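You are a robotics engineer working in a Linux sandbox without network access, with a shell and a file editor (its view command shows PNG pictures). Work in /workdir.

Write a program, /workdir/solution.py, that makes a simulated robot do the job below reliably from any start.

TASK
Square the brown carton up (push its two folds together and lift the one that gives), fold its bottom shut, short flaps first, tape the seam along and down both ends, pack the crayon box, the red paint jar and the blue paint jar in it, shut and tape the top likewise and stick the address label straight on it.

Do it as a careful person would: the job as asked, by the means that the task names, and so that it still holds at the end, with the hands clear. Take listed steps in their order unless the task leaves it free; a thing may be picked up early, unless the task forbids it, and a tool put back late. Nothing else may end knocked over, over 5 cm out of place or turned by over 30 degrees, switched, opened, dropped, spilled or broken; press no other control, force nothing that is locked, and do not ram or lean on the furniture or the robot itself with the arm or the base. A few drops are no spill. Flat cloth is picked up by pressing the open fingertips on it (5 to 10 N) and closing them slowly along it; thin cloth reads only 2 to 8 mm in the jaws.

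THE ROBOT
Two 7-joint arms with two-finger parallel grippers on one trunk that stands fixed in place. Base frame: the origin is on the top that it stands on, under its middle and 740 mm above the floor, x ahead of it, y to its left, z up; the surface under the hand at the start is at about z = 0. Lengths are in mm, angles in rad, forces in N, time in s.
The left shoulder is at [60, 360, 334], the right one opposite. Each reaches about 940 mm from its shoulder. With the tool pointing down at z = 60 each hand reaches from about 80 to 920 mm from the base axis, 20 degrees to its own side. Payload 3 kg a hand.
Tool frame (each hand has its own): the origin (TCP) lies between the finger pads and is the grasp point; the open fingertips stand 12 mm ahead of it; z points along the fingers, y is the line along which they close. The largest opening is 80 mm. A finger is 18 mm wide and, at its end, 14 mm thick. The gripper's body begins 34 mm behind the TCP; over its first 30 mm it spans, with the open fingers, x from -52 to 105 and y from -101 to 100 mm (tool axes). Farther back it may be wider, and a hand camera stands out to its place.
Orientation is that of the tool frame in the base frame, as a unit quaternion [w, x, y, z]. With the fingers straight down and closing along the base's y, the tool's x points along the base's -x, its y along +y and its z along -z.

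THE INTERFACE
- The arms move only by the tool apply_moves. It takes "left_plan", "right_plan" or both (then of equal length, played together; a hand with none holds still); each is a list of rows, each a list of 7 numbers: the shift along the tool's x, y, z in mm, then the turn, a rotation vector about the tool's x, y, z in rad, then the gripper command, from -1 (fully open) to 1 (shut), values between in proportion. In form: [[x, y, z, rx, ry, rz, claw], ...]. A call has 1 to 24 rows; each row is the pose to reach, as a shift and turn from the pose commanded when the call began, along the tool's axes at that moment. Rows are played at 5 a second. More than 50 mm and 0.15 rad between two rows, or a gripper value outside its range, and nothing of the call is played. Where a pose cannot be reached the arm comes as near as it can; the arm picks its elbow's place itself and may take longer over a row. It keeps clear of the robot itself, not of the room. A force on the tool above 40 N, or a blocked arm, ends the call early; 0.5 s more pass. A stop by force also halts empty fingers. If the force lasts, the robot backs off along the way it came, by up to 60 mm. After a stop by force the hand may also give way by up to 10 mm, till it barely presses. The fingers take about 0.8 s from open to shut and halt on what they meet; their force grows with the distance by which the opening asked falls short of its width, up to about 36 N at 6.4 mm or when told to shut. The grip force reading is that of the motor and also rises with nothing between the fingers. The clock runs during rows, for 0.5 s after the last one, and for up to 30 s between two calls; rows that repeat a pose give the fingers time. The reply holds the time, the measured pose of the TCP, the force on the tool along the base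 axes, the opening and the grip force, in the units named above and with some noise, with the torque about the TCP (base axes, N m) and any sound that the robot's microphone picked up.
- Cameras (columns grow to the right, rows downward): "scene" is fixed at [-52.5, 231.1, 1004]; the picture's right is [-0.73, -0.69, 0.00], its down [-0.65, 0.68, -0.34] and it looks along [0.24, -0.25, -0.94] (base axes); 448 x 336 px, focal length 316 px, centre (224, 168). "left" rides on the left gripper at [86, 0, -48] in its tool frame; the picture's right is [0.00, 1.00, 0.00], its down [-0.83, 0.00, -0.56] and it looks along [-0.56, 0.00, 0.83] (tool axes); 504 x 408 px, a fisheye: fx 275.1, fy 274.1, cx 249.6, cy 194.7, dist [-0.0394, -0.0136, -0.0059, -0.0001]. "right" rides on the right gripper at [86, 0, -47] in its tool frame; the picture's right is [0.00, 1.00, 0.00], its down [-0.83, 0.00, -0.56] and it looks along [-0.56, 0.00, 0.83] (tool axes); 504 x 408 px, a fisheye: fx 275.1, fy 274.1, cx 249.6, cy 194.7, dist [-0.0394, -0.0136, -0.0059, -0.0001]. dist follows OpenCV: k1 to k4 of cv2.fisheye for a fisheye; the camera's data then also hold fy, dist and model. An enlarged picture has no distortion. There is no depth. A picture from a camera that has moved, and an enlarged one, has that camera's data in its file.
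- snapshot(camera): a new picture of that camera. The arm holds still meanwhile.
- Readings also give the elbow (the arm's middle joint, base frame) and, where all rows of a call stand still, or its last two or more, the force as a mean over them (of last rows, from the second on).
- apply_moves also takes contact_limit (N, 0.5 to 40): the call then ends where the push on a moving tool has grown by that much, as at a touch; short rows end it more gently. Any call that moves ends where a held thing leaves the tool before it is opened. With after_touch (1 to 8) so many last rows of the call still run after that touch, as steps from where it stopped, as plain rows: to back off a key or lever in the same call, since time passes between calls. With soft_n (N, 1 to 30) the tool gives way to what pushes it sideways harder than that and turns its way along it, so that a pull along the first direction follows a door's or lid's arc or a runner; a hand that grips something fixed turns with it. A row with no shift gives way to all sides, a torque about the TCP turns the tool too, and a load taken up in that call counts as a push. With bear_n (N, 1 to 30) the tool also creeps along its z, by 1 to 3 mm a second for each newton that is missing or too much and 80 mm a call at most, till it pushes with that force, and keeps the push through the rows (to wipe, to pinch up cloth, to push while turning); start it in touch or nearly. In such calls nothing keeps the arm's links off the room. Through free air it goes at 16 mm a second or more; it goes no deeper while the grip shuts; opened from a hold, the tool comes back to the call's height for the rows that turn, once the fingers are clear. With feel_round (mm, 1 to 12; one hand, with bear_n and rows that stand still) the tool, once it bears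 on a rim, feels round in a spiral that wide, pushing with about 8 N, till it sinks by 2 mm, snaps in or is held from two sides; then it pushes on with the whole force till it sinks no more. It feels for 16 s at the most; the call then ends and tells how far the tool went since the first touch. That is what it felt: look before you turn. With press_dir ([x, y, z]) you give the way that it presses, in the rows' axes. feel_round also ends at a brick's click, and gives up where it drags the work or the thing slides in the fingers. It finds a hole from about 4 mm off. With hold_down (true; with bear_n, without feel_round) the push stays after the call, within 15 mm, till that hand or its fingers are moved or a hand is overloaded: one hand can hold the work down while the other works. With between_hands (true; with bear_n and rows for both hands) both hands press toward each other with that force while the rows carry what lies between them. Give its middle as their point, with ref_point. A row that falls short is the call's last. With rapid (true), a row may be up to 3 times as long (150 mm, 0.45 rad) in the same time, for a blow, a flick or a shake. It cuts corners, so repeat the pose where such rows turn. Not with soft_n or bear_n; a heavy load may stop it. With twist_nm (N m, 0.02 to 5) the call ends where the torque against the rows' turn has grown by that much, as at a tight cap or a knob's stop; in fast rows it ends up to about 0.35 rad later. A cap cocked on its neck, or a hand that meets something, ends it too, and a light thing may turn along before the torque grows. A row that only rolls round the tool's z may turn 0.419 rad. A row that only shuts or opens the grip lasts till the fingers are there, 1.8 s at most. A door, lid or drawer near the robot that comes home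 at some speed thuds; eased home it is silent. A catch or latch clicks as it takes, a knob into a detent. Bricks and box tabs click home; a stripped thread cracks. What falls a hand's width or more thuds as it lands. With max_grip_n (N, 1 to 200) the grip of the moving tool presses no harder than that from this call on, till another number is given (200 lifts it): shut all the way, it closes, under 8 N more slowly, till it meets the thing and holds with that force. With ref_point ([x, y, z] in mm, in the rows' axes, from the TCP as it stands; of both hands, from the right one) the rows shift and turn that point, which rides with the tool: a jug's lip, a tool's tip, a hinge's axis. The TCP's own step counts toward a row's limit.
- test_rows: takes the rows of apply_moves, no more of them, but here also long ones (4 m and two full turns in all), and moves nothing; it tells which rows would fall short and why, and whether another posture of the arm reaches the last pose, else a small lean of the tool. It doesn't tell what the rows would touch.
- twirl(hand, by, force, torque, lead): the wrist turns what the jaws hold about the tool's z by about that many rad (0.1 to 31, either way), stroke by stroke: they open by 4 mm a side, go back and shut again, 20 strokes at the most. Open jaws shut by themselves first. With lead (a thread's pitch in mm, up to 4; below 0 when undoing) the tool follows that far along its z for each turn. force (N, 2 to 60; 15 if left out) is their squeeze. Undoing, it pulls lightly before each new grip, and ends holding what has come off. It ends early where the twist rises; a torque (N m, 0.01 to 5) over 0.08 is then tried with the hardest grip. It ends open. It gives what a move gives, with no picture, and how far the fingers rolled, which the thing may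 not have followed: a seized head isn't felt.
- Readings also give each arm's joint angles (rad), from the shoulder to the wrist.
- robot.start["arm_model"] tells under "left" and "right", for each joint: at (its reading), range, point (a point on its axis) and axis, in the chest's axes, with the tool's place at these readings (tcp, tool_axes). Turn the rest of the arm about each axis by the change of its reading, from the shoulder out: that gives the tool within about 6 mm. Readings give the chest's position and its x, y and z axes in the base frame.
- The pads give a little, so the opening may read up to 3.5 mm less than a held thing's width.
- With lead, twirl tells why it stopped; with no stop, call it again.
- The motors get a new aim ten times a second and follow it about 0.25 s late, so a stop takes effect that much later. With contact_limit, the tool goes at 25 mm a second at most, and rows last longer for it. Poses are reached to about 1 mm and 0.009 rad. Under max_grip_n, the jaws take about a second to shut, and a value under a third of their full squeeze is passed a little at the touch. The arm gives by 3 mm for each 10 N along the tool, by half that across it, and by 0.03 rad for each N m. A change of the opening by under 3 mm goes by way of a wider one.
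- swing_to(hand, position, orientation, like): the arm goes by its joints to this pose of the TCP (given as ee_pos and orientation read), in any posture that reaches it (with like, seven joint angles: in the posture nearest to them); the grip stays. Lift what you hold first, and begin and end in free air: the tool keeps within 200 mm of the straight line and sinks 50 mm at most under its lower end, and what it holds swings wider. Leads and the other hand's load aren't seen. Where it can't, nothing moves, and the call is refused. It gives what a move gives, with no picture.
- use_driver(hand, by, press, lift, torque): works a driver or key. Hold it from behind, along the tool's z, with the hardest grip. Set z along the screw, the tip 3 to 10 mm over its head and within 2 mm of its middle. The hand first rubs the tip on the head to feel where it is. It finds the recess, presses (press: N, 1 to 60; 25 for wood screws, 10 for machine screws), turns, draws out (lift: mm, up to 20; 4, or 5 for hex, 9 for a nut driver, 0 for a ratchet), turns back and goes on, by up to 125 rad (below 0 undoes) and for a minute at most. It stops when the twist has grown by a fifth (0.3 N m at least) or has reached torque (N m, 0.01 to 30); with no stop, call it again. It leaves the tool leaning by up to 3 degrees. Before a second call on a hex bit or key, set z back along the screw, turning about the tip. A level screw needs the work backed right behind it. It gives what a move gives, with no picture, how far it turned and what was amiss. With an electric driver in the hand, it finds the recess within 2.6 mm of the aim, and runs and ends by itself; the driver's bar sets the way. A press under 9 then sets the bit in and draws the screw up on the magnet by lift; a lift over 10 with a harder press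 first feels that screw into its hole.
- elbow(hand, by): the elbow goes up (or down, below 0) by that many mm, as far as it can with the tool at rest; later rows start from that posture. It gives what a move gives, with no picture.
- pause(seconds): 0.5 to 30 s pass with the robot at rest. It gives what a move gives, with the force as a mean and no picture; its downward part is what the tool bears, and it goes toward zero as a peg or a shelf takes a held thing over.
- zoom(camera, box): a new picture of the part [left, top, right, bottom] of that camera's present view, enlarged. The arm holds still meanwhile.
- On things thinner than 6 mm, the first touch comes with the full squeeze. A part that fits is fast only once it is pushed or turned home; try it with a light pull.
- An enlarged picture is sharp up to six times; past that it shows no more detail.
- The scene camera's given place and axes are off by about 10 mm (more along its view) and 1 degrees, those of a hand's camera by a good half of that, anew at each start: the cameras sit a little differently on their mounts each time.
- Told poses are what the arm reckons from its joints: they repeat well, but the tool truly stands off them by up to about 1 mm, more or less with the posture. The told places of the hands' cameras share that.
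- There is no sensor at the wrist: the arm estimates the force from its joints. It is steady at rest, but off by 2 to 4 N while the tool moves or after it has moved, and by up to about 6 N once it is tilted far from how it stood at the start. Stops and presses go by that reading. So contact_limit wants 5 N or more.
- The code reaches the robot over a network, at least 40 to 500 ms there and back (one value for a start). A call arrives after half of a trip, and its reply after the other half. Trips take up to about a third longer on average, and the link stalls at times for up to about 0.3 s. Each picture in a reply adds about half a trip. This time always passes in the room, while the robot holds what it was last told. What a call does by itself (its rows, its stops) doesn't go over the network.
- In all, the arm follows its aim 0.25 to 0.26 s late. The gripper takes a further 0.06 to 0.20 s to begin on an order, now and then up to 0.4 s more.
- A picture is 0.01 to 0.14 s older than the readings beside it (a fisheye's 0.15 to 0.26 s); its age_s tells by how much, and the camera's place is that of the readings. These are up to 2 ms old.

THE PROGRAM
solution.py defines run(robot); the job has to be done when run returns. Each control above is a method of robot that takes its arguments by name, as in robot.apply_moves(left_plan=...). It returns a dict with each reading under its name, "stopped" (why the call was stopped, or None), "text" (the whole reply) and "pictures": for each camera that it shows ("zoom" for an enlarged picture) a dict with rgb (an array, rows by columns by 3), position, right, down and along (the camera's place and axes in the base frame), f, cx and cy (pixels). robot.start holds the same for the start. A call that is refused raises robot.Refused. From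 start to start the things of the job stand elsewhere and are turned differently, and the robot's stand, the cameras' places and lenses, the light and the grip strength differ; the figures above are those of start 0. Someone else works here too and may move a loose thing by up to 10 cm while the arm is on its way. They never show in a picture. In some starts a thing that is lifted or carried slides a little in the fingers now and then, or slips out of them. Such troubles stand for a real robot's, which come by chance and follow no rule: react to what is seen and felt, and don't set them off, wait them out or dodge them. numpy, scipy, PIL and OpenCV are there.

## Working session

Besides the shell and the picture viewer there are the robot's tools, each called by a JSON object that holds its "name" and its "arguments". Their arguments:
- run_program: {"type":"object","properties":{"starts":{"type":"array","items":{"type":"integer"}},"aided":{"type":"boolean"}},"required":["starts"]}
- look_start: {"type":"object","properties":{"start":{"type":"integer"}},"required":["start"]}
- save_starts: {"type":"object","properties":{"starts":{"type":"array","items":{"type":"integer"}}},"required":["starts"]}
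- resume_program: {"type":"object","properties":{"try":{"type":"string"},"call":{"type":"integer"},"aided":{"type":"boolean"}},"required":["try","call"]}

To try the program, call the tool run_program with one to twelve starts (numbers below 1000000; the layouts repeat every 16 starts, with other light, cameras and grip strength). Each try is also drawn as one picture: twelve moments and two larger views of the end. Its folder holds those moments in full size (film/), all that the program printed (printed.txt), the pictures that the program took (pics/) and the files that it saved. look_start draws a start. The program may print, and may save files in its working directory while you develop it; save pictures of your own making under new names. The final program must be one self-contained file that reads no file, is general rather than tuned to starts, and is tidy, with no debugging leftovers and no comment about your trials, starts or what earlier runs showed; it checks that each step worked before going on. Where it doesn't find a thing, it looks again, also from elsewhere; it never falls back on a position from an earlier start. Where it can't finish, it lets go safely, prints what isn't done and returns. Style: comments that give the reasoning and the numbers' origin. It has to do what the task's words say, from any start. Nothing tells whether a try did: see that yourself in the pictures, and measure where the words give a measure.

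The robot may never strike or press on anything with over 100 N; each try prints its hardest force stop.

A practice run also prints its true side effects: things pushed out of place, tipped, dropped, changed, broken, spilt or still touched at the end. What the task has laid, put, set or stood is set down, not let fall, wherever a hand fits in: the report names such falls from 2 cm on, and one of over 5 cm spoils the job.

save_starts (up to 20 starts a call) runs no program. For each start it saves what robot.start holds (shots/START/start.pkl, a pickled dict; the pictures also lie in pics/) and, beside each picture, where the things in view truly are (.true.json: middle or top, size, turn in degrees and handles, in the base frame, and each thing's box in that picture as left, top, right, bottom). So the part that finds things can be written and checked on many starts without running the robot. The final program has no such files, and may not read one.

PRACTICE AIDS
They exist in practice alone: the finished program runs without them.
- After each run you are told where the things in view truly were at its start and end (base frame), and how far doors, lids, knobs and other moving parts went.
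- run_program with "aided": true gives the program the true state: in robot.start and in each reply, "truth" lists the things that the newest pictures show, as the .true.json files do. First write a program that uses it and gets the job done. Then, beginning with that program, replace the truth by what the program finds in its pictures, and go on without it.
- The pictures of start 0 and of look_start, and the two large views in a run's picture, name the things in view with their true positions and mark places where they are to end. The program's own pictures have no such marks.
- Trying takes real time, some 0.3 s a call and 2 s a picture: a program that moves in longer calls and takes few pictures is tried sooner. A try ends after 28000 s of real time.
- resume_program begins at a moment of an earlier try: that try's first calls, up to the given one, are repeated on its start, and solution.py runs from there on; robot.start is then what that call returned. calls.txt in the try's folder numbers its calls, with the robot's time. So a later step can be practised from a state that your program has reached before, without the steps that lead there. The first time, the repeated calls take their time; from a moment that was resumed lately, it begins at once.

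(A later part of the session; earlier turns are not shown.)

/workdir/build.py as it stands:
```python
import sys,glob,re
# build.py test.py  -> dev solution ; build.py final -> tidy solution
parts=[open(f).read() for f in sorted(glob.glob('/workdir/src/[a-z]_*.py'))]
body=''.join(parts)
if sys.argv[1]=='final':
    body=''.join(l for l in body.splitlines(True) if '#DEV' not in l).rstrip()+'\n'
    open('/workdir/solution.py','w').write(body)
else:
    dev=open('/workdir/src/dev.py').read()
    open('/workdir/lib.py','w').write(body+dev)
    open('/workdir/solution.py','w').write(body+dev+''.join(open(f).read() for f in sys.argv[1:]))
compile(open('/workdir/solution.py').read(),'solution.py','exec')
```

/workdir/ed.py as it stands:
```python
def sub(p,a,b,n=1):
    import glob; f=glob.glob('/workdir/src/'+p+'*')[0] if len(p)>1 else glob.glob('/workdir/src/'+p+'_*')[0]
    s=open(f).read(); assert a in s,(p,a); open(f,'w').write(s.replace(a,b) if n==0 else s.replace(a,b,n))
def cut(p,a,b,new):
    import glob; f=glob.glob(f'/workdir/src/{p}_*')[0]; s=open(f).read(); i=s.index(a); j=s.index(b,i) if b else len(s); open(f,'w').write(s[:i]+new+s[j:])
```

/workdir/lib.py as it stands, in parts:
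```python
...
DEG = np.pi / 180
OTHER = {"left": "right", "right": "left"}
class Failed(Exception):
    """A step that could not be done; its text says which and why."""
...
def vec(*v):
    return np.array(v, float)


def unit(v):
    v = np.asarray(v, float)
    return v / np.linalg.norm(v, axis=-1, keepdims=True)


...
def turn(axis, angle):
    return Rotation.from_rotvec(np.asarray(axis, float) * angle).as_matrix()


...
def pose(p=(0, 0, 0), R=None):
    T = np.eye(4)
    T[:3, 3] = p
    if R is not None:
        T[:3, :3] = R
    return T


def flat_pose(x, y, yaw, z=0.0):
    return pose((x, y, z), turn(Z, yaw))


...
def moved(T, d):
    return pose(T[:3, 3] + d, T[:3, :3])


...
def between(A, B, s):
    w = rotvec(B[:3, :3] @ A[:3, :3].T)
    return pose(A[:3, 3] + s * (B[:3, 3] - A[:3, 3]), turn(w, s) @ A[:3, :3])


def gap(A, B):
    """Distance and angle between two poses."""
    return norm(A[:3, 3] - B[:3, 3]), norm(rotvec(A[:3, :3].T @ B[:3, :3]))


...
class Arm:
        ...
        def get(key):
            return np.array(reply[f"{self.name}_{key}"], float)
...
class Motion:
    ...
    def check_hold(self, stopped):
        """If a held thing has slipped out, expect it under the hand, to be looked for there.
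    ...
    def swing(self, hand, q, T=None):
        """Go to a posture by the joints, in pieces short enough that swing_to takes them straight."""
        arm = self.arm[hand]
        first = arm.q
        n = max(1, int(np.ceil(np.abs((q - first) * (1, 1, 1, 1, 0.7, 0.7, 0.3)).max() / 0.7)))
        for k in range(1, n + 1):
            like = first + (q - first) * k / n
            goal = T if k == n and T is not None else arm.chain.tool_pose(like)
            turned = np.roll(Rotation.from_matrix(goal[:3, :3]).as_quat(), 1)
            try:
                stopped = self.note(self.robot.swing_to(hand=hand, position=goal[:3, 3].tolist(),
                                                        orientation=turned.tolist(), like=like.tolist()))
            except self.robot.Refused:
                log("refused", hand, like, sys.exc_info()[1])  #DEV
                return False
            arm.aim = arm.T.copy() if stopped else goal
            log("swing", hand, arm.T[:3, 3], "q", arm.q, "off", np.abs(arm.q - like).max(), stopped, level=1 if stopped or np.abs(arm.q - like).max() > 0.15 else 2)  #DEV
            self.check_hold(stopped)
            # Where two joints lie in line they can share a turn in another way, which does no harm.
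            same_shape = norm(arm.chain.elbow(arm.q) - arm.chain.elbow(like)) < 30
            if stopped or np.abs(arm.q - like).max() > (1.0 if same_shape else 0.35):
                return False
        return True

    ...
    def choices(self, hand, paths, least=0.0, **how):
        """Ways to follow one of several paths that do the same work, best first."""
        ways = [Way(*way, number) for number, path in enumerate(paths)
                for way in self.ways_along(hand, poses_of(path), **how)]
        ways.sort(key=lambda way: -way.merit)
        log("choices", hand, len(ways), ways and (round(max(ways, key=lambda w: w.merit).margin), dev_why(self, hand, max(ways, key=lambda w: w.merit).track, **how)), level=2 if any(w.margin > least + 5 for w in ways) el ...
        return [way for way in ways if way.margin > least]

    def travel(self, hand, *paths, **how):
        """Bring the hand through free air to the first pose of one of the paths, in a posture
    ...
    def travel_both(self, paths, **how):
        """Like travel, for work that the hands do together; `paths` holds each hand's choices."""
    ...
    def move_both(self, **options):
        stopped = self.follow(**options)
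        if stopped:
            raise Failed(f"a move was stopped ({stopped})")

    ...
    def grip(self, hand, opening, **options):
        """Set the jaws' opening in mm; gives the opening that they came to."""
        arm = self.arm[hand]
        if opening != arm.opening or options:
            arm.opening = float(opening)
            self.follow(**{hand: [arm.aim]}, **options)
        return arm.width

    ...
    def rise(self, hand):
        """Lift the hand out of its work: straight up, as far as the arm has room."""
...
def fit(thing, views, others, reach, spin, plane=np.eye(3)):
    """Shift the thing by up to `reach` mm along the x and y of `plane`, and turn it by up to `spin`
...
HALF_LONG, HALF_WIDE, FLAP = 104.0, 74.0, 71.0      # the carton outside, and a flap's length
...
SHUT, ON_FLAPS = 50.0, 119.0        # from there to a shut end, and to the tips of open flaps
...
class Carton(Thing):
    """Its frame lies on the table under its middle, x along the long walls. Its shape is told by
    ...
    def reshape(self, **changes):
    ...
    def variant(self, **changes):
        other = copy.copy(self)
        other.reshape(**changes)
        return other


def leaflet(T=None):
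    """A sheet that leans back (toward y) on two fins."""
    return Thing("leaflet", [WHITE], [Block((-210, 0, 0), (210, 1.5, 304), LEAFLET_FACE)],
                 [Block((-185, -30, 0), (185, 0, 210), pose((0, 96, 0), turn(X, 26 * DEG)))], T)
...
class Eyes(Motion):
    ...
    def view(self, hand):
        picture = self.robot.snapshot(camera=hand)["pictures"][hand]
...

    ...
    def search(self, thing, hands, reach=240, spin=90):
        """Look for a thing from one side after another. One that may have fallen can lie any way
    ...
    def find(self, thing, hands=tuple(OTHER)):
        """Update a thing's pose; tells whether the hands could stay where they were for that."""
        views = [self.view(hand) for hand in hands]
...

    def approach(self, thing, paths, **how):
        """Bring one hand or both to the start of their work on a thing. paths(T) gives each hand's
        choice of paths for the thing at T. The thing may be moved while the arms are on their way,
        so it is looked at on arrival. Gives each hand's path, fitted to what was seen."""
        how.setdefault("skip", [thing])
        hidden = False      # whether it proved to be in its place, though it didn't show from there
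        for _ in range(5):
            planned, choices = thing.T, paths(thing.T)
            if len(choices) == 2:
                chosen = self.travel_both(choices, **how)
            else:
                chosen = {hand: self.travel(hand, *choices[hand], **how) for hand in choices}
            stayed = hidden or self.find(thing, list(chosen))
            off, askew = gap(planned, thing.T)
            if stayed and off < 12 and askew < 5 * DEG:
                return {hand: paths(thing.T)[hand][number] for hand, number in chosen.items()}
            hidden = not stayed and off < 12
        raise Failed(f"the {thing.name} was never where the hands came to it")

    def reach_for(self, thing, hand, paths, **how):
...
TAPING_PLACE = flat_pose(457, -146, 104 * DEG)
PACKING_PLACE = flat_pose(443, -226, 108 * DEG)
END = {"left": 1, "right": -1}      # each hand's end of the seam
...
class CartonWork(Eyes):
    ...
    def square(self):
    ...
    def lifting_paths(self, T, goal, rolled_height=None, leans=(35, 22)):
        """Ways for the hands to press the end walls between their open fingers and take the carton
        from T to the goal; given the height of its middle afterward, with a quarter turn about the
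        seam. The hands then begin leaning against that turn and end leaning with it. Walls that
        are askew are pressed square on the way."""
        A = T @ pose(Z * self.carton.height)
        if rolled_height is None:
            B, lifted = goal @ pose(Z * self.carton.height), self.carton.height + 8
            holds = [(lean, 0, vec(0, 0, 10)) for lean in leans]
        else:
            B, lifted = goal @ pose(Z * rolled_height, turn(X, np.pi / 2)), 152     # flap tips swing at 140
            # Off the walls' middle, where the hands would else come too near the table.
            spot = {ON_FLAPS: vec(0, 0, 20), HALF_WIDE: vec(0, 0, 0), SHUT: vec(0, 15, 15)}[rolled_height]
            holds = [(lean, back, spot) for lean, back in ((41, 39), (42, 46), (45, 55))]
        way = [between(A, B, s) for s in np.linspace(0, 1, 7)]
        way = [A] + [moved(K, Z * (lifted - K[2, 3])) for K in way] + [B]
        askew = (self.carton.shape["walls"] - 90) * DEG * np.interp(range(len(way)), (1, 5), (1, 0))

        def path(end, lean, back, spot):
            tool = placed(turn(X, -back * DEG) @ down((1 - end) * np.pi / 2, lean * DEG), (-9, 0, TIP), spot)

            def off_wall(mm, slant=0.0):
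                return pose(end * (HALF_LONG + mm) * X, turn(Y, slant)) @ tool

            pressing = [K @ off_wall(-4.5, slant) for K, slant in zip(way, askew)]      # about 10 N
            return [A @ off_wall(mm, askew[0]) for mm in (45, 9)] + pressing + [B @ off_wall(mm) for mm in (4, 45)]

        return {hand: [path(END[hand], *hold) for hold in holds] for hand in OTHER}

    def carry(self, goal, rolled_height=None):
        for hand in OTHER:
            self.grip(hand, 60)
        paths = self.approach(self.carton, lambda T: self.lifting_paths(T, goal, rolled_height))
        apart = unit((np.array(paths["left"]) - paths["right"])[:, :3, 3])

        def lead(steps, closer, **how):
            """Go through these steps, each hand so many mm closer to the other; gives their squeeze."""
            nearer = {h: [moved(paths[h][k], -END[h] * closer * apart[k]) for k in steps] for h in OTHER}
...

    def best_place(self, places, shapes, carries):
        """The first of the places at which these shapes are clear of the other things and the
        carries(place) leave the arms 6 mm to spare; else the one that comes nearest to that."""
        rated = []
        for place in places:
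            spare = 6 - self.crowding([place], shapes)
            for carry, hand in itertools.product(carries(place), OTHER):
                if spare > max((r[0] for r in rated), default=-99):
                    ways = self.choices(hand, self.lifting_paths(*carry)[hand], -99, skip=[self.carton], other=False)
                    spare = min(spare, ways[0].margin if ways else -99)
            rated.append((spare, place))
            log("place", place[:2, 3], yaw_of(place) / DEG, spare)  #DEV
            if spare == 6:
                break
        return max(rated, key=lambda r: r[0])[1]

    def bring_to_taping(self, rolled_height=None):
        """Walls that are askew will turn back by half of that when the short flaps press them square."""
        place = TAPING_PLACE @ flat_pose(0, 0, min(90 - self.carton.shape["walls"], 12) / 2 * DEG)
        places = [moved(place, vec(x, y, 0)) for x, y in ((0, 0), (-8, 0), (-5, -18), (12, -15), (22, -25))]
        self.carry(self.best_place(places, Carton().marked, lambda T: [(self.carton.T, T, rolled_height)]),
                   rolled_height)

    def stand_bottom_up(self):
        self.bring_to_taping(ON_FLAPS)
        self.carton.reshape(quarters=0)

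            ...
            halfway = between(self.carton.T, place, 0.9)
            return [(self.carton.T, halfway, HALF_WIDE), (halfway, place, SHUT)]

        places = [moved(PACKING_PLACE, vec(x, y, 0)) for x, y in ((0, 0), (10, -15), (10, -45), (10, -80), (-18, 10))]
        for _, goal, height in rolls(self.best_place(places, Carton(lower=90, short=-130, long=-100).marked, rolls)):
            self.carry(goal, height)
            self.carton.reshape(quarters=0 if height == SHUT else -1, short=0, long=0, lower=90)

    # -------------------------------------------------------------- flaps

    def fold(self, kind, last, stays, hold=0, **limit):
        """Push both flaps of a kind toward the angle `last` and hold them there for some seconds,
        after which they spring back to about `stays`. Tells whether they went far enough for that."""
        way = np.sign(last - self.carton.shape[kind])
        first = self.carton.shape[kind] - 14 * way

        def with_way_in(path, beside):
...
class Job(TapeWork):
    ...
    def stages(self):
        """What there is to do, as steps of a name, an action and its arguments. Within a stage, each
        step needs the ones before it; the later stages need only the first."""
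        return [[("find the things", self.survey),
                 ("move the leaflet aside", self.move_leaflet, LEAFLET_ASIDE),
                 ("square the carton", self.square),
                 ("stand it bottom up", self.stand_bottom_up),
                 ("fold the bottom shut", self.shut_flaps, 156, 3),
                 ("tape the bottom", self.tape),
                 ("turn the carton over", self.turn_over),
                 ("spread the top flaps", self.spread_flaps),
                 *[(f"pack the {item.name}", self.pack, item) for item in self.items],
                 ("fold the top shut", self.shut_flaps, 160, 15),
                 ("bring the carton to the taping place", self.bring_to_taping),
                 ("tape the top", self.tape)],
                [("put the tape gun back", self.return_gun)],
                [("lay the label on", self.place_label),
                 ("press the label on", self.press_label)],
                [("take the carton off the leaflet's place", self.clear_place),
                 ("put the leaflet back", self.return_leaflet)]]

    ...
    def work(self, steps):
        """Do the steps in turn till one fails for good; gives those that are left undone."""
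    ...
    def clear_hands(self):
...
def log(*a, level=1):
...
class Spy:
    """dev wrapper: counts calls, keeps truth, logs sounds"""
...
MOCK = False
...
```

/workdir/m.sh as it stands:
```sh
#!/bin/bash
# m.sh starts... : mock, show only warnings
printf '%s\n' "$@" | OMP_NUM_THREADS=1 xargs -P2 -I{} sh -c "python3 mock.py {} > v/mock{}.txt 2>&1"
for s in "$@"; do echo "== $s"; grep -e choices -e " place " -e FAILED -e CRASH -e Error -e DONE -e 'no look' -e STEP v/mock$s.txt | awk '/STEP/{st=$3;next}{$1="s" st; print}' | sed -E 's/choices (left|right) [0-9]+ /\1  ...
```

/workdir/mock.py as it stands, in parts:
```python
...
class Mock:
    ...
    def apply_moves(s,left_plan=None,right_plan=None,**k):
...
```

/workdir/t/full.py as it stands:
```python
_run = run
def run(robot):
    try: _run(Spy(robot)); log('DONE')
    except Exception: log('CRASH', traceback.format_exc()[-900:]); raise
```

```bash
cd /workdir && ls runs | tail -25; sed -n 80,125p runs/067_start205/calls.txt | cut -c1-200; cat rs.py; cat src/dev.py | head -135
```

```text
065_start3
065_start4
065_start5
066_start10
066_start11
066_start6
066_start7
066_start8
066_start9
067_start200
067_start201
067_start202
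067_start203
067_start204
067_start205
067_start206
067_start207
067_start208
067_start209
068_start205
069_start205
070_start205
071_start205
072_start205
073_start205
80 226.3 s swing_to
81 228.1 s swing_to
82 229.9 s swing_to
83 230.2 s snapshot
84 230.7 s snapshot
85 236.7 s apply_moves
86 238.1 s apply_moves
87 239.1 s apply_moves
88 244.5 s apply_moves
89 245.8 s apply_moves
90 248.0 s apply_moves
91 250.2 s apply_moves
92 256.5 s swing_to
93 258.6 s swing_to
94 260.9 s swing_to
95 262.4 s swing_to
96 264.9 s swing_to
97 266.3 s swing_to
98 267.4 s swing_to
99 270.0 s swing_to
100 271.3 s swing_to
101 274.3 s swing_to
102 277.1 s swing_to
103 279.9 s swing_to
104 282.2 s apply_moves
105 284.4 s apply_moves
106 289.9 s swing_to
107 291.7 s swing_to
108 294.2 s swing_to
109 295.5 s swing_to
110 298.0 s swing_to
111 299.6 s swing_to
112 299.9 s snapshot
113 300.4 s snapshot
114 315.7 s swing_to
115 316.9 s swing_to
116 317.2 s snapshot
117 317.7 s snapshot
118 323.6 s apply_moves
119 325.0 s apply_moves
120 330.4 s apply_moves
121 331.9 s apply_moves
122 333.7 s apply_moves
123 334.9 s apply_moves
124 336.1 s apply_moves
125 340.1 s swing_to
import sys,re,base64,zlib,os
# rs.py RUN_startN FIRST LAST [extra.py]: dev build that resumes at a step; prints the call to resume at
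run,first,last=sys.argv[1],int(sys.argv[2]),int(sys.argv[3])
b=base64.b64encode(zlib.compress(open(f'runs/{run}/step{first}.pkl','rb').read())).decode()
extra=open(sys.argv[4]).read() if len(sys.argv)>4 else ''
open('t/res.py','w').write(f"import base64,zlib\n{extra}\ndef run(robot):\n    dev_dump('x',0)\n    dev_run(robot,{first},{last},zlib.decompress(base64.b64decode('{b}')))\n")
os.system('python3 build.py t/res.py')
print('call',re.search(rf'#(\d+) STEP {first} ',open(f'runs/{run}/log.txt').read())[1])
import pickle, json, os, time, traceback
np.set_printoptions(precision=2, suppress=True, linewidth=200)
_LOG = open('log.txt', 'a') if '/runs/' in os.getcwd() else None
_CALLS = [0]
def _fmt(x):
    if isinstance(x, np.ndarray):
        return '[' + ' '.join(_fmt(v) for v in x) + ']'
    if isinstance(x, (float, np.floating)):
        return f'{x:.1f}' if abs(x) >= 10 else f'{x:.2f}'
    if isinstance(x, (list, tuple)): return '(' + ' '.join(_fmt(v) for v in x) + ')'
    return str(x).split('; the commanded')[0].replace('the force on the tool changed by as much as was asked','touch')
def log(*a, level=1):
    s = f'#{_CALLS[0]} ' + ' '.join(_fmt(x) for x in a)
    if _LOG: _LOG.write(('  ' if level > 1 else '') + s + '\n'); _LOG.flush()
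    elif level < 2: print(s)
class Spy:
    """dev wrapper: counts calls, keeps truth, logs sounds"""
    def __init__(s, robot):
        s._r = robot; s.start = robot.start; s.Refused = robot.Refused; s.truth = {}
        s._take(robot.start)
    def _take(s, r):
        jars = []
        for t in r.get('truth') or []:
            t = dict(t); t.pop('box', None); t['call'] = _CALLS[0]
            if t['name'] == 'paint jar': jars.append(t)
            s.truth[t['name']] = t
        if jars: s.truth['jars'] = jars
    def __getattr__(s, n):
        f = getattr(s._r, n)
        def g(**k):
            r = f(**k)
            if n != 'test_rows': _CALLS[0] += 1
            s._take(r)
            for line in r.get('text', '').split('\n'):
                if line and n != 'test_rows' and not line.startswith(('t:', 'stopped', 'stops so far', 'left_', 'right_', 'chest', 'left joints', 'right joints', 'pictures', 'head pan', 'hardest press')): log('TEXT', line[:300], level=2 if n in ('zoom', 'snapshot') else 1)
            return r
        return g
MOCK = False
Tint = collections.namedtuple("Tint", "weights contrast")
import sys, types
TRUE = {'carton': 'brown carton', 'leaflet': 'carton leaflet', 'tape gun': 'red tape gun', 'label': 'address label', 'goods board': 'goods board', 'crayon box': 'crayon box'}
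def dev_dump(name, obj):
    if not _LOG: return
    g = globals(); mod = types.ModuleType('lib'); mod.__dict__.update({k: v for k, v in g.items() if not k.startswith('__')}); sys.modules['lib'] = mod
    for v in list(g.values()):
        if isinstance(v, type) and v.__name__ in ('Block', 'Post', 'Balls', 'Thing', 'Carton', 'View', 'Tint', 'Stowage', 'Loose', 'Rest'): v.__module__ = 'lib'
    try: pickle.dump(obj, open(name + '.pkl', 'wb'))
    except Exception as e: log('dump failed', e)
def dev_truth(m, thing, T):
    tr = m.robot.truth
    if 'jar' in thing.name:
        return min(tr.get('jars', []), key=lambda t: norm(t['centre'] - T[:3, 3]), default=None)
    return tr.get(TRUE[thing.name])
def dev_spot(m, thing, views, reach, spin, T, support):
    t = dev_truth(m, thing, T); flat = thing.name == 'carton' and thing.shape['walls'] < 10
    if MOCK:
        T = thing.T
        if m.feeder.T is None:
            if 'jar' in thing.name and 'jars' in m.robot.truth: t = m.robot.truth['jars'][-('red' in thing.name)]
            if t: T = flat_pose(*t['centre'][:2], (t['yaw'] + 90 * (thing.name in ('label', 'crayon box'))) * DEG, T[2, 3]) @ pose(X * 70 * flat)
        return T, 1.0
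    err = ''
    if t and t['call'] >= _CALLS[0] - 3 or t and m.feeder.T is None:
        e = at(inv(T), t['centre']) + X * 70 * flat
        if thing.name == 'carton' and not flat:
            tr = m.robot.truth; t = dict(t)
            for a, b in (('', ' back wall'), (' left wall', ' right wall')):
                a, b = tr.get('brown carton' + a), tr.get('brown carton' + b)
                if a and b and min(a['call'], b['call']) >= _CALLS[0] - 3: t['mid'] = (vec(*a['centre']) + b['centre']) / 2
            t['now'] = {n[13:]: v['now'] for n, v in tr.items() if n.startswith('brown carton') and 'now' in v}
        if 'mid' in t: e = at(inv(T), t['mid'])
        elif thing.name == 'carton' and not flat:
            e[0] -= 70 * np.cos(thing.shape['walls'] * DEG)
            if abs(e[1]) > 40: e[1] -= (2 + 70 * np.sin(thing.shape['walls'] * DEG)) * np.sign(e[1])
        err = ('ERR', e[:2], wrap(t['yaw'] - yaw_of(T) / DEG, 90), 'z', t['centre'][2], 'tilt', t['tilt'])
    log('spot', thing.name, reach, 'sup', float(support), T[:2, 3], yaw_of(T) / DEG, 'moved', gap(T, thing.T)[0], *err)
    if m.feeder.T is not None or support < 0.7:
        dev_dump(f'spot{_CALLS[0]}_{thing.name[:3]}{reach}', (thing, views, [o for o in m.things if o is not thing], reach, spin, T, t if err else None))
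    if LENIENT and (norm(err[1]) < 8 if err else support > 0.2): support = 1.0
    return T, support
LENIENT = False
def dev_state(m):
    if not m.robot.truth or MOCK: return
    r = m.robot.snapshot(camera='scene'); s = []
    for t in r.get('truth') or []:
        n = t['name']
        if n.startswith('brown carton') and 'now' in t: s.append(n[13:].replace(' flap', '').replace('bottom', 'B').replace('top', 'T') + f"={t['now']:.0f}")
    log('STATE', ' '.join(sorted(s)))
def dev_held(m, hand):
    if not m.robot.truth or MOCK: return
    a = m.arm[hand]; v = m.view(hand); T = a.T @ inv(a.held_at); t = dev_truth(m, a.held, T)
    if t and t['call'] == _CALLS[0]: log('held', a.held.name, at(inv(T), t['centre']), t['yaw'], t['tilt'], 'w', a.width)
    dev_dump(f'held{_CALLS[0]}', (a.held, v, T, t))
KEEP = 'things carton gun leaflet board label feeder items leaflet_home gun_home fix room'.split()
def dev_run(robot, first=0, last=99, state=None):
    job = Job(Spy(robot)) if not state else None
    if state:
        st = pickle.loads(state)
        robot.start.setdefault('pictures', {})
        spy = Spy(robot); spy.start = dict(robot.start, pictures={h: spy.snapshot(camera=h)['pictures'][h] for h in OTHER})
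        job = Job(spy); new = {t.name: t for t in [job.gun, *job.items]}; items = job.items; job.__dict__.update(st)
        for t in [job.gun, *job.items]: new[t.name].T = t.T
        job.things = [new.get(t.name, t) for t in job.things]; job.gun, job.items = new['tape gun'], items
        globals().get('dev_setup', id)(job)
    t0 = time.time()
    try:
        for k, (name, *step) in list(enumerate(job.steps()))[first:last + 1]:
            log('STEP', k, name, 'clock', getattr(job, 'clock', 0), 'real', round(time.time() - t0), 'cpu', round(time.process_time()))
            dev_dump(f'step{k}', {n: getattr(job, n) for n in KEEP})
            job.insist(*step)
            if k == 0 and _LOG: json.dump(job.robot.truth, open('truth.json', 'w'))
        job.clear_hands()
        log('DONE', job.clock, 'real', round(time.time() - t0), 'cpu', round(time.process_time()))
        dev_dump(f'step{k + 1}', {n: getattr(job, n) for n in KEEP})
    except Exception:
        log('CRASH', ' > '.join(f'{f.name}:{f.line[:50]}' if k > 1 else '' for k, f in enumerate(traceback.extract_tb(sys.exc_info()[2]))), repr(sys.exc_info()[1]))
def dev_why(m, hand, track, skip=(), extra=(), other=True, **tool):
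    arm = m.arm[hand]; P, r = arm.chain.balls(track, arm.on_tool(**tool)); out = {}
    out['self'] = (norm(P[:, 17:, None] - P[:, None, :8]) - r[17:, None] - r[:8]).min(2)
    P, r = P[:, 6:], r[6:]; out['table'] = P[..., 2] - r
    for n, group in (('frame', m.frame), ('room', m.room), ('extra', extra), ('other', [m.arm[OTHER[hand]].as_obstacle()] * other)):
        for k, s in enumerate(group): out[n + str(k)] = s.distance(P) - r
    for t in m.things:
        if t not in skip: out[t.name] = t.distance(P) - r
    out['joint'] = 100 * np.minimum(track - arm.chain.low, arm.chain.high - track)
    n = min(out, key=lambda n: out[n].min())
    return f'{n}@{tuple(map(int, np.unravel_index(out[n].argmin(), out[n].shape)))}/{len(track)}'
def dev_step(job, name):
    k = [s[0] for s in job.steps()].index(name)
    log('STEP', k, name, 'clock', getattr(job, 'clock', 0), 'cpu', round(time.process_time()))
    dev_dump(f'step{k}', {n: getattr(job, n) for n in KEEP})
def wrap(a, period): return (a + period / 2) % period - period / 2
```

```bash
cd /workdir && grep -h " swing " runs/0[4-7]*/log.txt | grep -v "None$" | sed -E 's/.* off [0-9.]+ //' | cut -c1-110 | sed -E 's/[0-9]+/N/g' | sort | uniq -c; grep -c " swing .*force" runs/0[4-7]*/log.txt | grep -v ":0"; echo; grep -h "FAILED" runs/05[4-9]*/log.txt runs/06[0-4]*/log.txt | sed -E 's/#[0-9]+ //; s/\[.*\]//' | cut -c1-150 | sort | uniq -c | sort -rn
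```

```text
      2 #N FAILED the tape gun slipped out of the fingers return_gun > put_gun > travel > go_to > <genexpr> > swing 
      1 #N FAILED the tape gun slipped out of the fingers tape > lay_tape > put_gun > travel > go_to > <genexpr> > s
      4 #N FAILED the tape gun slipped out of the fingers tape > lay_tape > travel > go_to > <genexpr> > swing > che
      7 #N FAILED the tape gun slipped out of the fingers tape > lay_tape > travel > go_to > swing > check_hold
      2 #N FAILED the tape gun slipped out of the fingers tape > put_gun > travel > go_to > <genexpr> > swing > chec
      6 stopped (left hand): the force on the tool passed its limit at N N (the readings are from after the stop)
      4 stopped (right hand): the force on the tool passed its limit at N N (the readings are from after the stop)
      4 stopped (right hand): the held thing left the tool
runs/055_start3/log.txt:6
runs/059_start118/log.txt:4

     19 FAILED the left hand found no way to  tape > lay_tape > travel
     12 FAILED the jaws missed the label stick_label > take
      8 FAILED the right hand found no way to  move_leaflet > reach_for > approach > travel
      7 FAILED a move was stopped (the arm fell short) shut_flaps > fold > move_both
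      4 FAILED the leaflet was not found return_leaflet > move_leaflet > reach_for > approach > find > search
      4 FAILED the label is not seen on the carton press_label
      4 FAILED the hands found no way to their work clear_place > carry > approach > travel_both
      4 FAILED a move was stopped (stopped in row 7 (left hand): the force on the tool passed its limit at 40 N (the readings are from after the stop) shut_fl
      3 FAILED the tape gun was not found find > search
      3 FAILED the tape gun slid in the fingers tape > lay_tape
      3 FAILED the red paint jar was never where the hands came to it pack > reach_for > approach
      3 FAILED the red paint jar slipped out of the fingers pack > move > move_both > follow > check_hold
      3 FAILED the left hand found no way to  pack > reach_for > approach > travel
      3 FAILED the label was not found stick_label > reach_for > approach > find > search
      3 FAILED the hands found no way to their work stand_bottom_up > bring_to_taping > carry > approach > travel_both
      3 FAILED the carton was not found square > draw_out > reach_for > approach > find > search
      2 FAILED the tape gun slipped out of the fingers return_gun > put_gun > travel > go_to > <genexpr> > swing > check_hold
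      2 FAILED the tape did not stick all along the seam tape
      2 FAILED the crayon box slipped out of the fingers pack > move > move_both > follow > check_hold
      1 FAILED the tape gun slipped out of the fingers tape > lay_tape > travel > go_to > swing > check_hold
      1 FAILED the tape gun slid in the fingers tape > lay_tape > check_grip
      1 FAILED the right hand found no way to  return_gun > put_gun > travel
      1 FAILED the red paint jar was not found pack > find > search
      1 FAILED the hands found no way to their work shut_flaps > fold > approach > travel_both
      1 FAILED the blue paint jar slipped out of the fingers pack > move > move_both > follow > check_hold
      1 FAILED a move was stopped (stopped in row 7 (left hand): the force on the tool passed its limit at 40 N (the readings are from after the stop) tape > 
      1 FAILED a move was stopped (stopped in row 5 (right hand): the arm was blocked (forearm on something outside) tape > lay_tape > put_gun > move > move_b
      1 FAILED a move was stopped (stopped in row 3 (right hand): the force on the tool passed its limit at 56 N (the readings are from after the stop) stand_
      1 FAILED a move was stopped (stopped in row 3 (left hand): the held thing left the tool stick_label > move > move_both
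      1 FAILED a move was stopped (stopped in row 15 (left hand): the held thing left the tool pack > move > move_both
      1 FAILED a move was stopped (stopped in row 14 (right hand): the force on the tool passed its limit at 55 N (the readings are from after the stop) tape 
      1 FAILED a move was stopped (stopped in row 13 (right hand): the force on the tool passed its limit at 44 N (the readings are from after the stop) tape 
      1 FAILED a move was stopped (stopped in row 13 (right hand): the force on the tool passed its limit at 43 N (the readings are from after the stop) tape 
      1 FAILED a move was stopped (stopped in row 13 (left hand): the force on the tool passed its limit at 40 N (the readings are from after the stop) square
```

```bash
cd /workdir; ls -d runs/05[4-9]* runs/06[0-4]* | sed -E 's/_start.*//' | uniq -c
```

```text
     12 runs/054
     10 runs/055
      6 runs/056
      1 runs/057
     10 runs/058
     12 runs/059
      1 runs/060
      1 runs/061
     10 runs/062
      1 runs/063
      1 runs/064
```

```bash
cd /workdir && sed -n 1,60p src/a_geom.py; grep -n "class Failed" -A4 src/*.py; grep -n "def guesses" -B2 -A4 src/a_geom.py; grep -n "^def fit" -A50 src/d_view.py
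```

```text
"""Squares a flat carton up, tapes its bottom, packs it, tapes its top and labels it.

The hand cameras find each thing by fitting a model of its outline to their pictures, and look at
it again whenever a hand has come to it. A model of the arms picks postures from which a whole
step can be done, and free ways to them. The leaflet stands on the only part of the table that
both arms reach well, so it is set aside first and put back last.

Each step checks its result by sight, force, sound or the jaws' opening, and is repeated if it
failed. What slips out of the fingers is looked for, put right and taken again. Job.stages, near
the end of this file, lists the steps.
"""
import collections
import contextlib
import copy
import itertools

import cv2
import numpy as np
from scipy.linalg import eigvalsh
from scipy.spatial.distance import cdist
from scipy.spatial.transform import Rotation

X, Y, Z = np.eye(3)
DEG = np.pi / 180
OTHER = {"left": "right", "right": "left"}


class Failed(Exception):
    """A step that could not be done; its text says which and why."""


# ------------------------------------------------------------------ geometry
# Poses are 4x4 matrices in the base frame, lengths mm, angles rad.

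def vec(*v):
    return np.array(v, float)


def unit(v):
    v = np.asarray(v, float)
    return v / np.linalg.norm(v, axis=-1, keepdims=True)


def norm(v):
    return np.linalg.norm(v, axis=-1)


def level(angle):
    return vec(np.cos(angle), np.sin(angle), 0)


def turn(axis, angle):
    return Rotation.from_rotvec(np.asarray(axis, float) * angle).as_matrix()


def rotvec(R):
    return Rotation.from_matrix(R).as_rotvec()


def pose(p=(0, 0, 0), R=None):
src/a_geom.py:28:class Failed(Exception):
src/a_geom.py-29-    """A step that could not be done; its text says which and why."""
src/a_geom.py-30-
src/a_geom.py-31-
src/a_geom.py-32-# ------------------------------------------------------------------ geometry
246-        return pose(vec(*place) - (*points.mean(0)[:2], points[:, 2].min()), R)
247-
248:    def guesses(self):
249-        """The poses round which to search for it."""
250-        return [self.T]
251-
252-
171:def fit(thing, views, others, reach, spin, plane=np.eye(3)):
172-    """Shift the thing by up to `reach` mm along the x and y of `plane`, and turn it by up to `spin`
173-    about its z, to where its outline fits the views best; the search goes from coarse to fine.
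174-    Gives that pose and its support: the share of the outline that is seen there, counted in the
175-    direction where it is least, so that a long edge alone can't vouch for a thing."""
176-    thing = copy.copy(thing)
177-
178-    def outlines():
179-        return [o for o in (Outline(thing, view, others) for view in views) if len(o.points)]
180-
181-    def moves(x):
182-        M = np.tile(np.eye(4), (len(x), 1, 1))
183-        M[:, :3, :3] = turn(plane[:, 2], x[:, 2:] / radius)
184-        M[:, :3, 3] = middle - M[:, :3, :3] @ middle + x[:, :2] @ plane[:, :2].T
185-        return M
186-
187-    def scores(x, depth):
188-        return np.concatenate([sum(np.tanh(o.contrast(moves(x[k:k + 2000]), depth)) @ o.weight for o in shown)
189-                               for k in range(0, len(x), 2000)])
190-
191-    radius = norm(thing.edges(15)[0] - thing.middle()).mean()
192-    coarse = min(max(reach / 8, 2), radius / 5, 10)
193-    for step, last, span in ((coarse, 2, (reach, reach, spin * radius)), (1, 0.25, (4, 4, 4 * bool(spin)))):
194-        shown, middle = outlines(), thing.middle()
195-        if not shown:
196-            return thing.T, 0.0
197-        counts = np.ceil(vec(*span) / step).astype(int)
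198-        x = step * np.array(list(itertools.product(*[range(-n, n + 1) for n in counts])))
199-        around = np.array(list(itertools.product(*[(-1, 0, 1) if n else (0,) for n in counts])))
200-        while step > last:
201-            x, step = x[np.argsort(-scores(x, step))[:30]], step / 2
202-            x = np.unique((x[:, None] + step * around).reshape(-1, 3).round(3), axis=0)
203-        thing.T = moves(x)[scores(x, step).argmax()] @ thing.T
204-    shown, freedoms = outlines(), 3 if spin else 2
205-    seen, all_of_it = np.zeros((freedoms, freedoms)), np.eye(freedoms) / 2  # half a point's worth of doubt
206-    for o in shown:
207-        lever = np.cross(plane[:, 2], o.points - thing.middle()) / radius
208-        J = np.column_stack([o.out @ plane[:, :2], (o.out * lever).sum(1)])[:, :freedoms]
209-        found = np.any([o.contrast(np.eye(4)[None], depth)[0] > 0.5 for depth in (2, 2 + thing.size() / 80)], 0)
210-        seen, all_of_it = seen + J.T * o.weight * found @ J, all_of_it + J.T * o.weight @ J
211-    return thing.T, eigvalsh(seen, all_of_it)[0]
212-
213-
```

```bash
cd /workdir && cat > q2.py <<'EOF'
from ed import *
sub('a','''which and why."""

''','''which and why."""


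class Bumped(Failed):
    """An arm met something where it expected free air."""

''')
sub('c','''            self.check_hold(stopped)
            # Where two joints''','''            self.check_hold(stopped)
            if stopped and "held thing left" not in stopped:
                raise Bumped(f"the {hand} arm met something on its way")
            # Where two joints''')
sub('f','''            if len(choices) == 2:
                chosen = self.travel_both(choices, **how)
            else:
                chosen = {hand: self.travel(hand, *choices[hand], **how) for hand in choices}
''','''            try:
                if len(choices) == 2:
                    chosen = self.travel_both(choices, **how)
                else:
                    chosen = {hand: self.travel(hand, *choices[hand], **how) for hand in choices}
            except Bumped:      # perhaps into the thing itself, so see where it is before the next try
                for hand in choices:
                    self.rise(hand)
                self.search(thing, list(choices))
                raise
''')
sub('e','''        other.reshape(**changes)
        return other
''','''        other.reshape(**changes)
        return other

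    def rolled(self):
        """The carton after its next quarter turn, which brings the other end up or on its way there."""
        return self.variant(quarters=0) if self.shape["quarters"] else Carton(quarters=-1, lower=90)
''')
sub('g','''                return pose(end * (HALF_LONG + mm) * X, turn(Y, slant)) @ tool''',
'''                return pose(end * (HALF_LONG + mm) * X, turn(Y if self.carton.shape["quarters"] else Z, slant)) @ tool''')
cut('g','    def carry(self','    def best_place','''    def find_fallen_carton(self, shapes):
        """The carton has slipped out from between the hands, and may lie there in any of these shapes."""
        left, right = (arm.T[:3, 3] for arm in self.arm.values())
        views, others = [self.view(hand) for hand in OTHER], self.others(self.carton)
        self.carton.T = flat_pose(*(left + right)[:2] / 2, np.arctan2(*(left - right)[1::-1]))
        supports = [fit(self.carton.variant(**shape), views, others, 130, 30 * DEG)[1] for shape in shapes]
        log("fallen carton", supports)  #DEV
        self.carton.reshape(**shapes[np.argmax(supports)])
        self.find(self.carton)

    def carry(self, goal, rolled_height=None):
        """Take the carton to the goal between the hands, and feel on the way that it is still there."""
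        def lead(steps, closer, **how):
            """Go through these steps, each hand so many mm closer to the other; gives their squeeze."""
            apart = unit((np.array(paths["left"]) - paths["right"])[:, :3, 3])
            nearer = {h: [moved(paths[h][k], -END[h] * closer * apart[k]) for k in steps] for h in OTHER}
            self.move_both(**nearer, **how)
            log("squeeze", steps[-1], closer, (self.arm["left"].force - self.arm["right"].force) @ apart[steps[-1]] / 2)  #DEV
            if MOCK: return 10 * (steps[-1] > 1)  #DEV
            return (self.arm["left"].force - self.arm["right"].force) @ apart[steps[-1]] / 2

        after = self.carton.rolled() if rolled_height else self.carton
        for hand in OTHER:
            self.grip(hand, 60)
        for closer in (0, 1.5, 3, 4.5):
            paths = self.approach(self.carton, lambda T: self.lifting_paths(T, goal, rolled_height))
            idle = lead([1], 0)
            if lead([2], closer, speed=25) - idle > 5.5:
                break
            lead([1, 0], 0, speed=40)       # the walls may have given way, so they are looked at anew
        else:
            raise Failed("the hands did not get hold of the carton")
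        for steps in ([3], [4, 5, 6], [7, 8, 9]):       # up, halfway, over the goal
            try:
                squeeze = lead(steps, closer, speed=90, spin=0.5) - idle
            except Failed:      # back the way they came, so as not to let it fall
                here = np.argmin([gap(P, self.arm["left"].T) @ vec(1, 200) for P in paths["left"][:10]])
                lead(range(max(here, 2), 1, -1), closer, speed=50, spin=0.4)
                lead([0], 0)
                raise
            if squeeze < 3.5:       # the reading drifts by that much, so feel once more from closer
                closer += 3
                if lead(steps[-1:], closer, speed=25) - idle < 3.5:
                    lead(steps[-1:], -50)
                    self.find_fallen_carton([self.carton.shape, after.shape])
                    raise Failed("the carton slipped out of the hands")
        lead([10], closer, speed=55)
        self.carton.T = goal
        self.carton.reshape(**after.shape)
        lead([11, 12], 0, speed=55)

''')
cut('g','    def bring_to_taping','    # -------------------------------------------------------------- flaps','''    def bring_to_taping(self):
        """Stand the carton at the taping place, with a quarter turn if it lies on its side. Walls
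        that are askew will turn back by half of that when the short flaps press them square."""
        height = ON_FLAPS if self.carton.shape["quarters"] else None
        place = TAPING_PLACE @ flat_pose(0, 0, min(90 - self.carton.shape["walls"], 12) / 2 * DEG)
        places = [moved(place, vec(x, y, 0)) for x, y in ((0, 0), (-8, 0), (-5, -18), (12, -15), (22, -25))]
        self.carry(self.best_place(places, Carton().marked, lambda T: [(self.carton.T, T, height)]), height)

    def turn_over(self):
        """Two quarter turns, or what is left of them, to a place with room for the spread flaps."""
        def rolls(place):
            if self.carton.shape["lower"]:
                return [(self.carton.T, place, SHUT if self.carton.shape["quarters"] else None)]
            halfway = between(self.carton.T, place, 0.9)
            return [(self.carton.T, halfway, HALF_WIDE), (halfway, place, SHUT)]

        places = [moved(PACKING_PLACE, vec(x, y, 0)) for x, y in ((0, 0), (10, -15), (10, -45), (10, -80), (-18, 10))]
        for _, goal, height in rolls(self.best_place(places, Carton(lower=90, short=-130, long=-100).marked, rolls)):
            self.carry(goal, height)

''')
sub('g','''        are askew are pressed square on the way."""''','''        are askew are pressed square on the way. A path has 13 poses: two on the way in, the hold,
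        seven in the air, the hold at the goal, and two on the way out."""''')
sub('i','self.stand_bottom_up','self.bring_to_taping')
EOF
python3 q2.py && python3 build.py t/full.py && time ./m.sh 4 11
cat > t/x7.py <<'EOF'
def run(robot):
    # fault injection: the hands drift 14 mm apart each after the n-th stage of the m-th carry
    rng = np.random.default_rng(int(robot.start['left_ee_pos'][0] * 10)); st = dict(n=0)
    plan = {3: [int(rng.choice([2, 3, 6]))], 6: [int(rng.choice([2, 3, 6, 6, 6])), None, int(rng.choice([3, 6, 6]))]}
    job = Job(Spy(robot)); move_both = job.move_both
    def faulty(**k):
        f = sys._getframe(1)
        if f.f_code.co_name == 'lead' and f.f_back.f_code.co_name == 'carry':
            first = f.f_locals['steps'][0]
            if first == 2: st['now'] = (plan.get(st['step']) or [None]).pop(0)
            if st.get('now') and first == st['now'] + 1:
                st['now'] = None; cut = int(rng.integers(0, len(k['left'])))
                if cut: move_both(**dict(k, **{h: k[h][:cut] for h in OTHER}))
                log('INJECT', first + cut - 1)
                d = unit((job.arm['left'].aim - job.arm['right'].aim)[:3, 3]) * 14
                job.robot.apply_moves(**{h + '_plan': [[*(END[h] * d @ job.arm[h].aim[:3, :3]).tolist(), 0, 0, 0, -0.5]] * 4 for h in OTHER})
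                k = dict(k, **{h: k[h][cut:] for h in OTHER})
                for a in job.arm.values(): a.aim = moved(a.aim, END[a.name] * d)
                st['off'] = 14
            if first < 2: st['off'] = 0
            if st.get('off'):
                ap = [unit((a - b)[:3, 3]) for a, b in zip(k['left'], k['right'])]
                k = dict(k, **{h: [moved(T, END[h] * 14 * u) for T, u in zip(k[h], ap)] for h in OTHER})
        return move_both(**k)
    job.move_both = faulty
    try:
        for n in range(8):
            st['step'] = n
            if job.work(job.steps()[n:n + 1]): log('UNDONE', n); break
        job.clear_hands(); log('DONE')
    except Exception: log('CRASH', traceback.format_exc()[-900:])
EOF
```

```text
== 4
s3 place [457.0 -146.0] 108.5 6;s6 place [443.0 -226.0] 108.0 6;s12 place [457.0 -146.0] 104.0 6;s17 place [300.0 -130.0] 100.0 6;s18 DONE;
== 11
s3 place [457.0 -146.0] 108.5 6;s6 place [443.0 -226.0] 108.0 6;s12 place [457.0 -146.0] 104.0 6;s17 place [290.0 -130.0] 100.0 6;s18 DONE;
real	1m14.491s
user	2m23.324s
sys	0m0.731s
```

```bash
cd /workdir; python3 build.py t/x7.py
```

```text
(no output)
```

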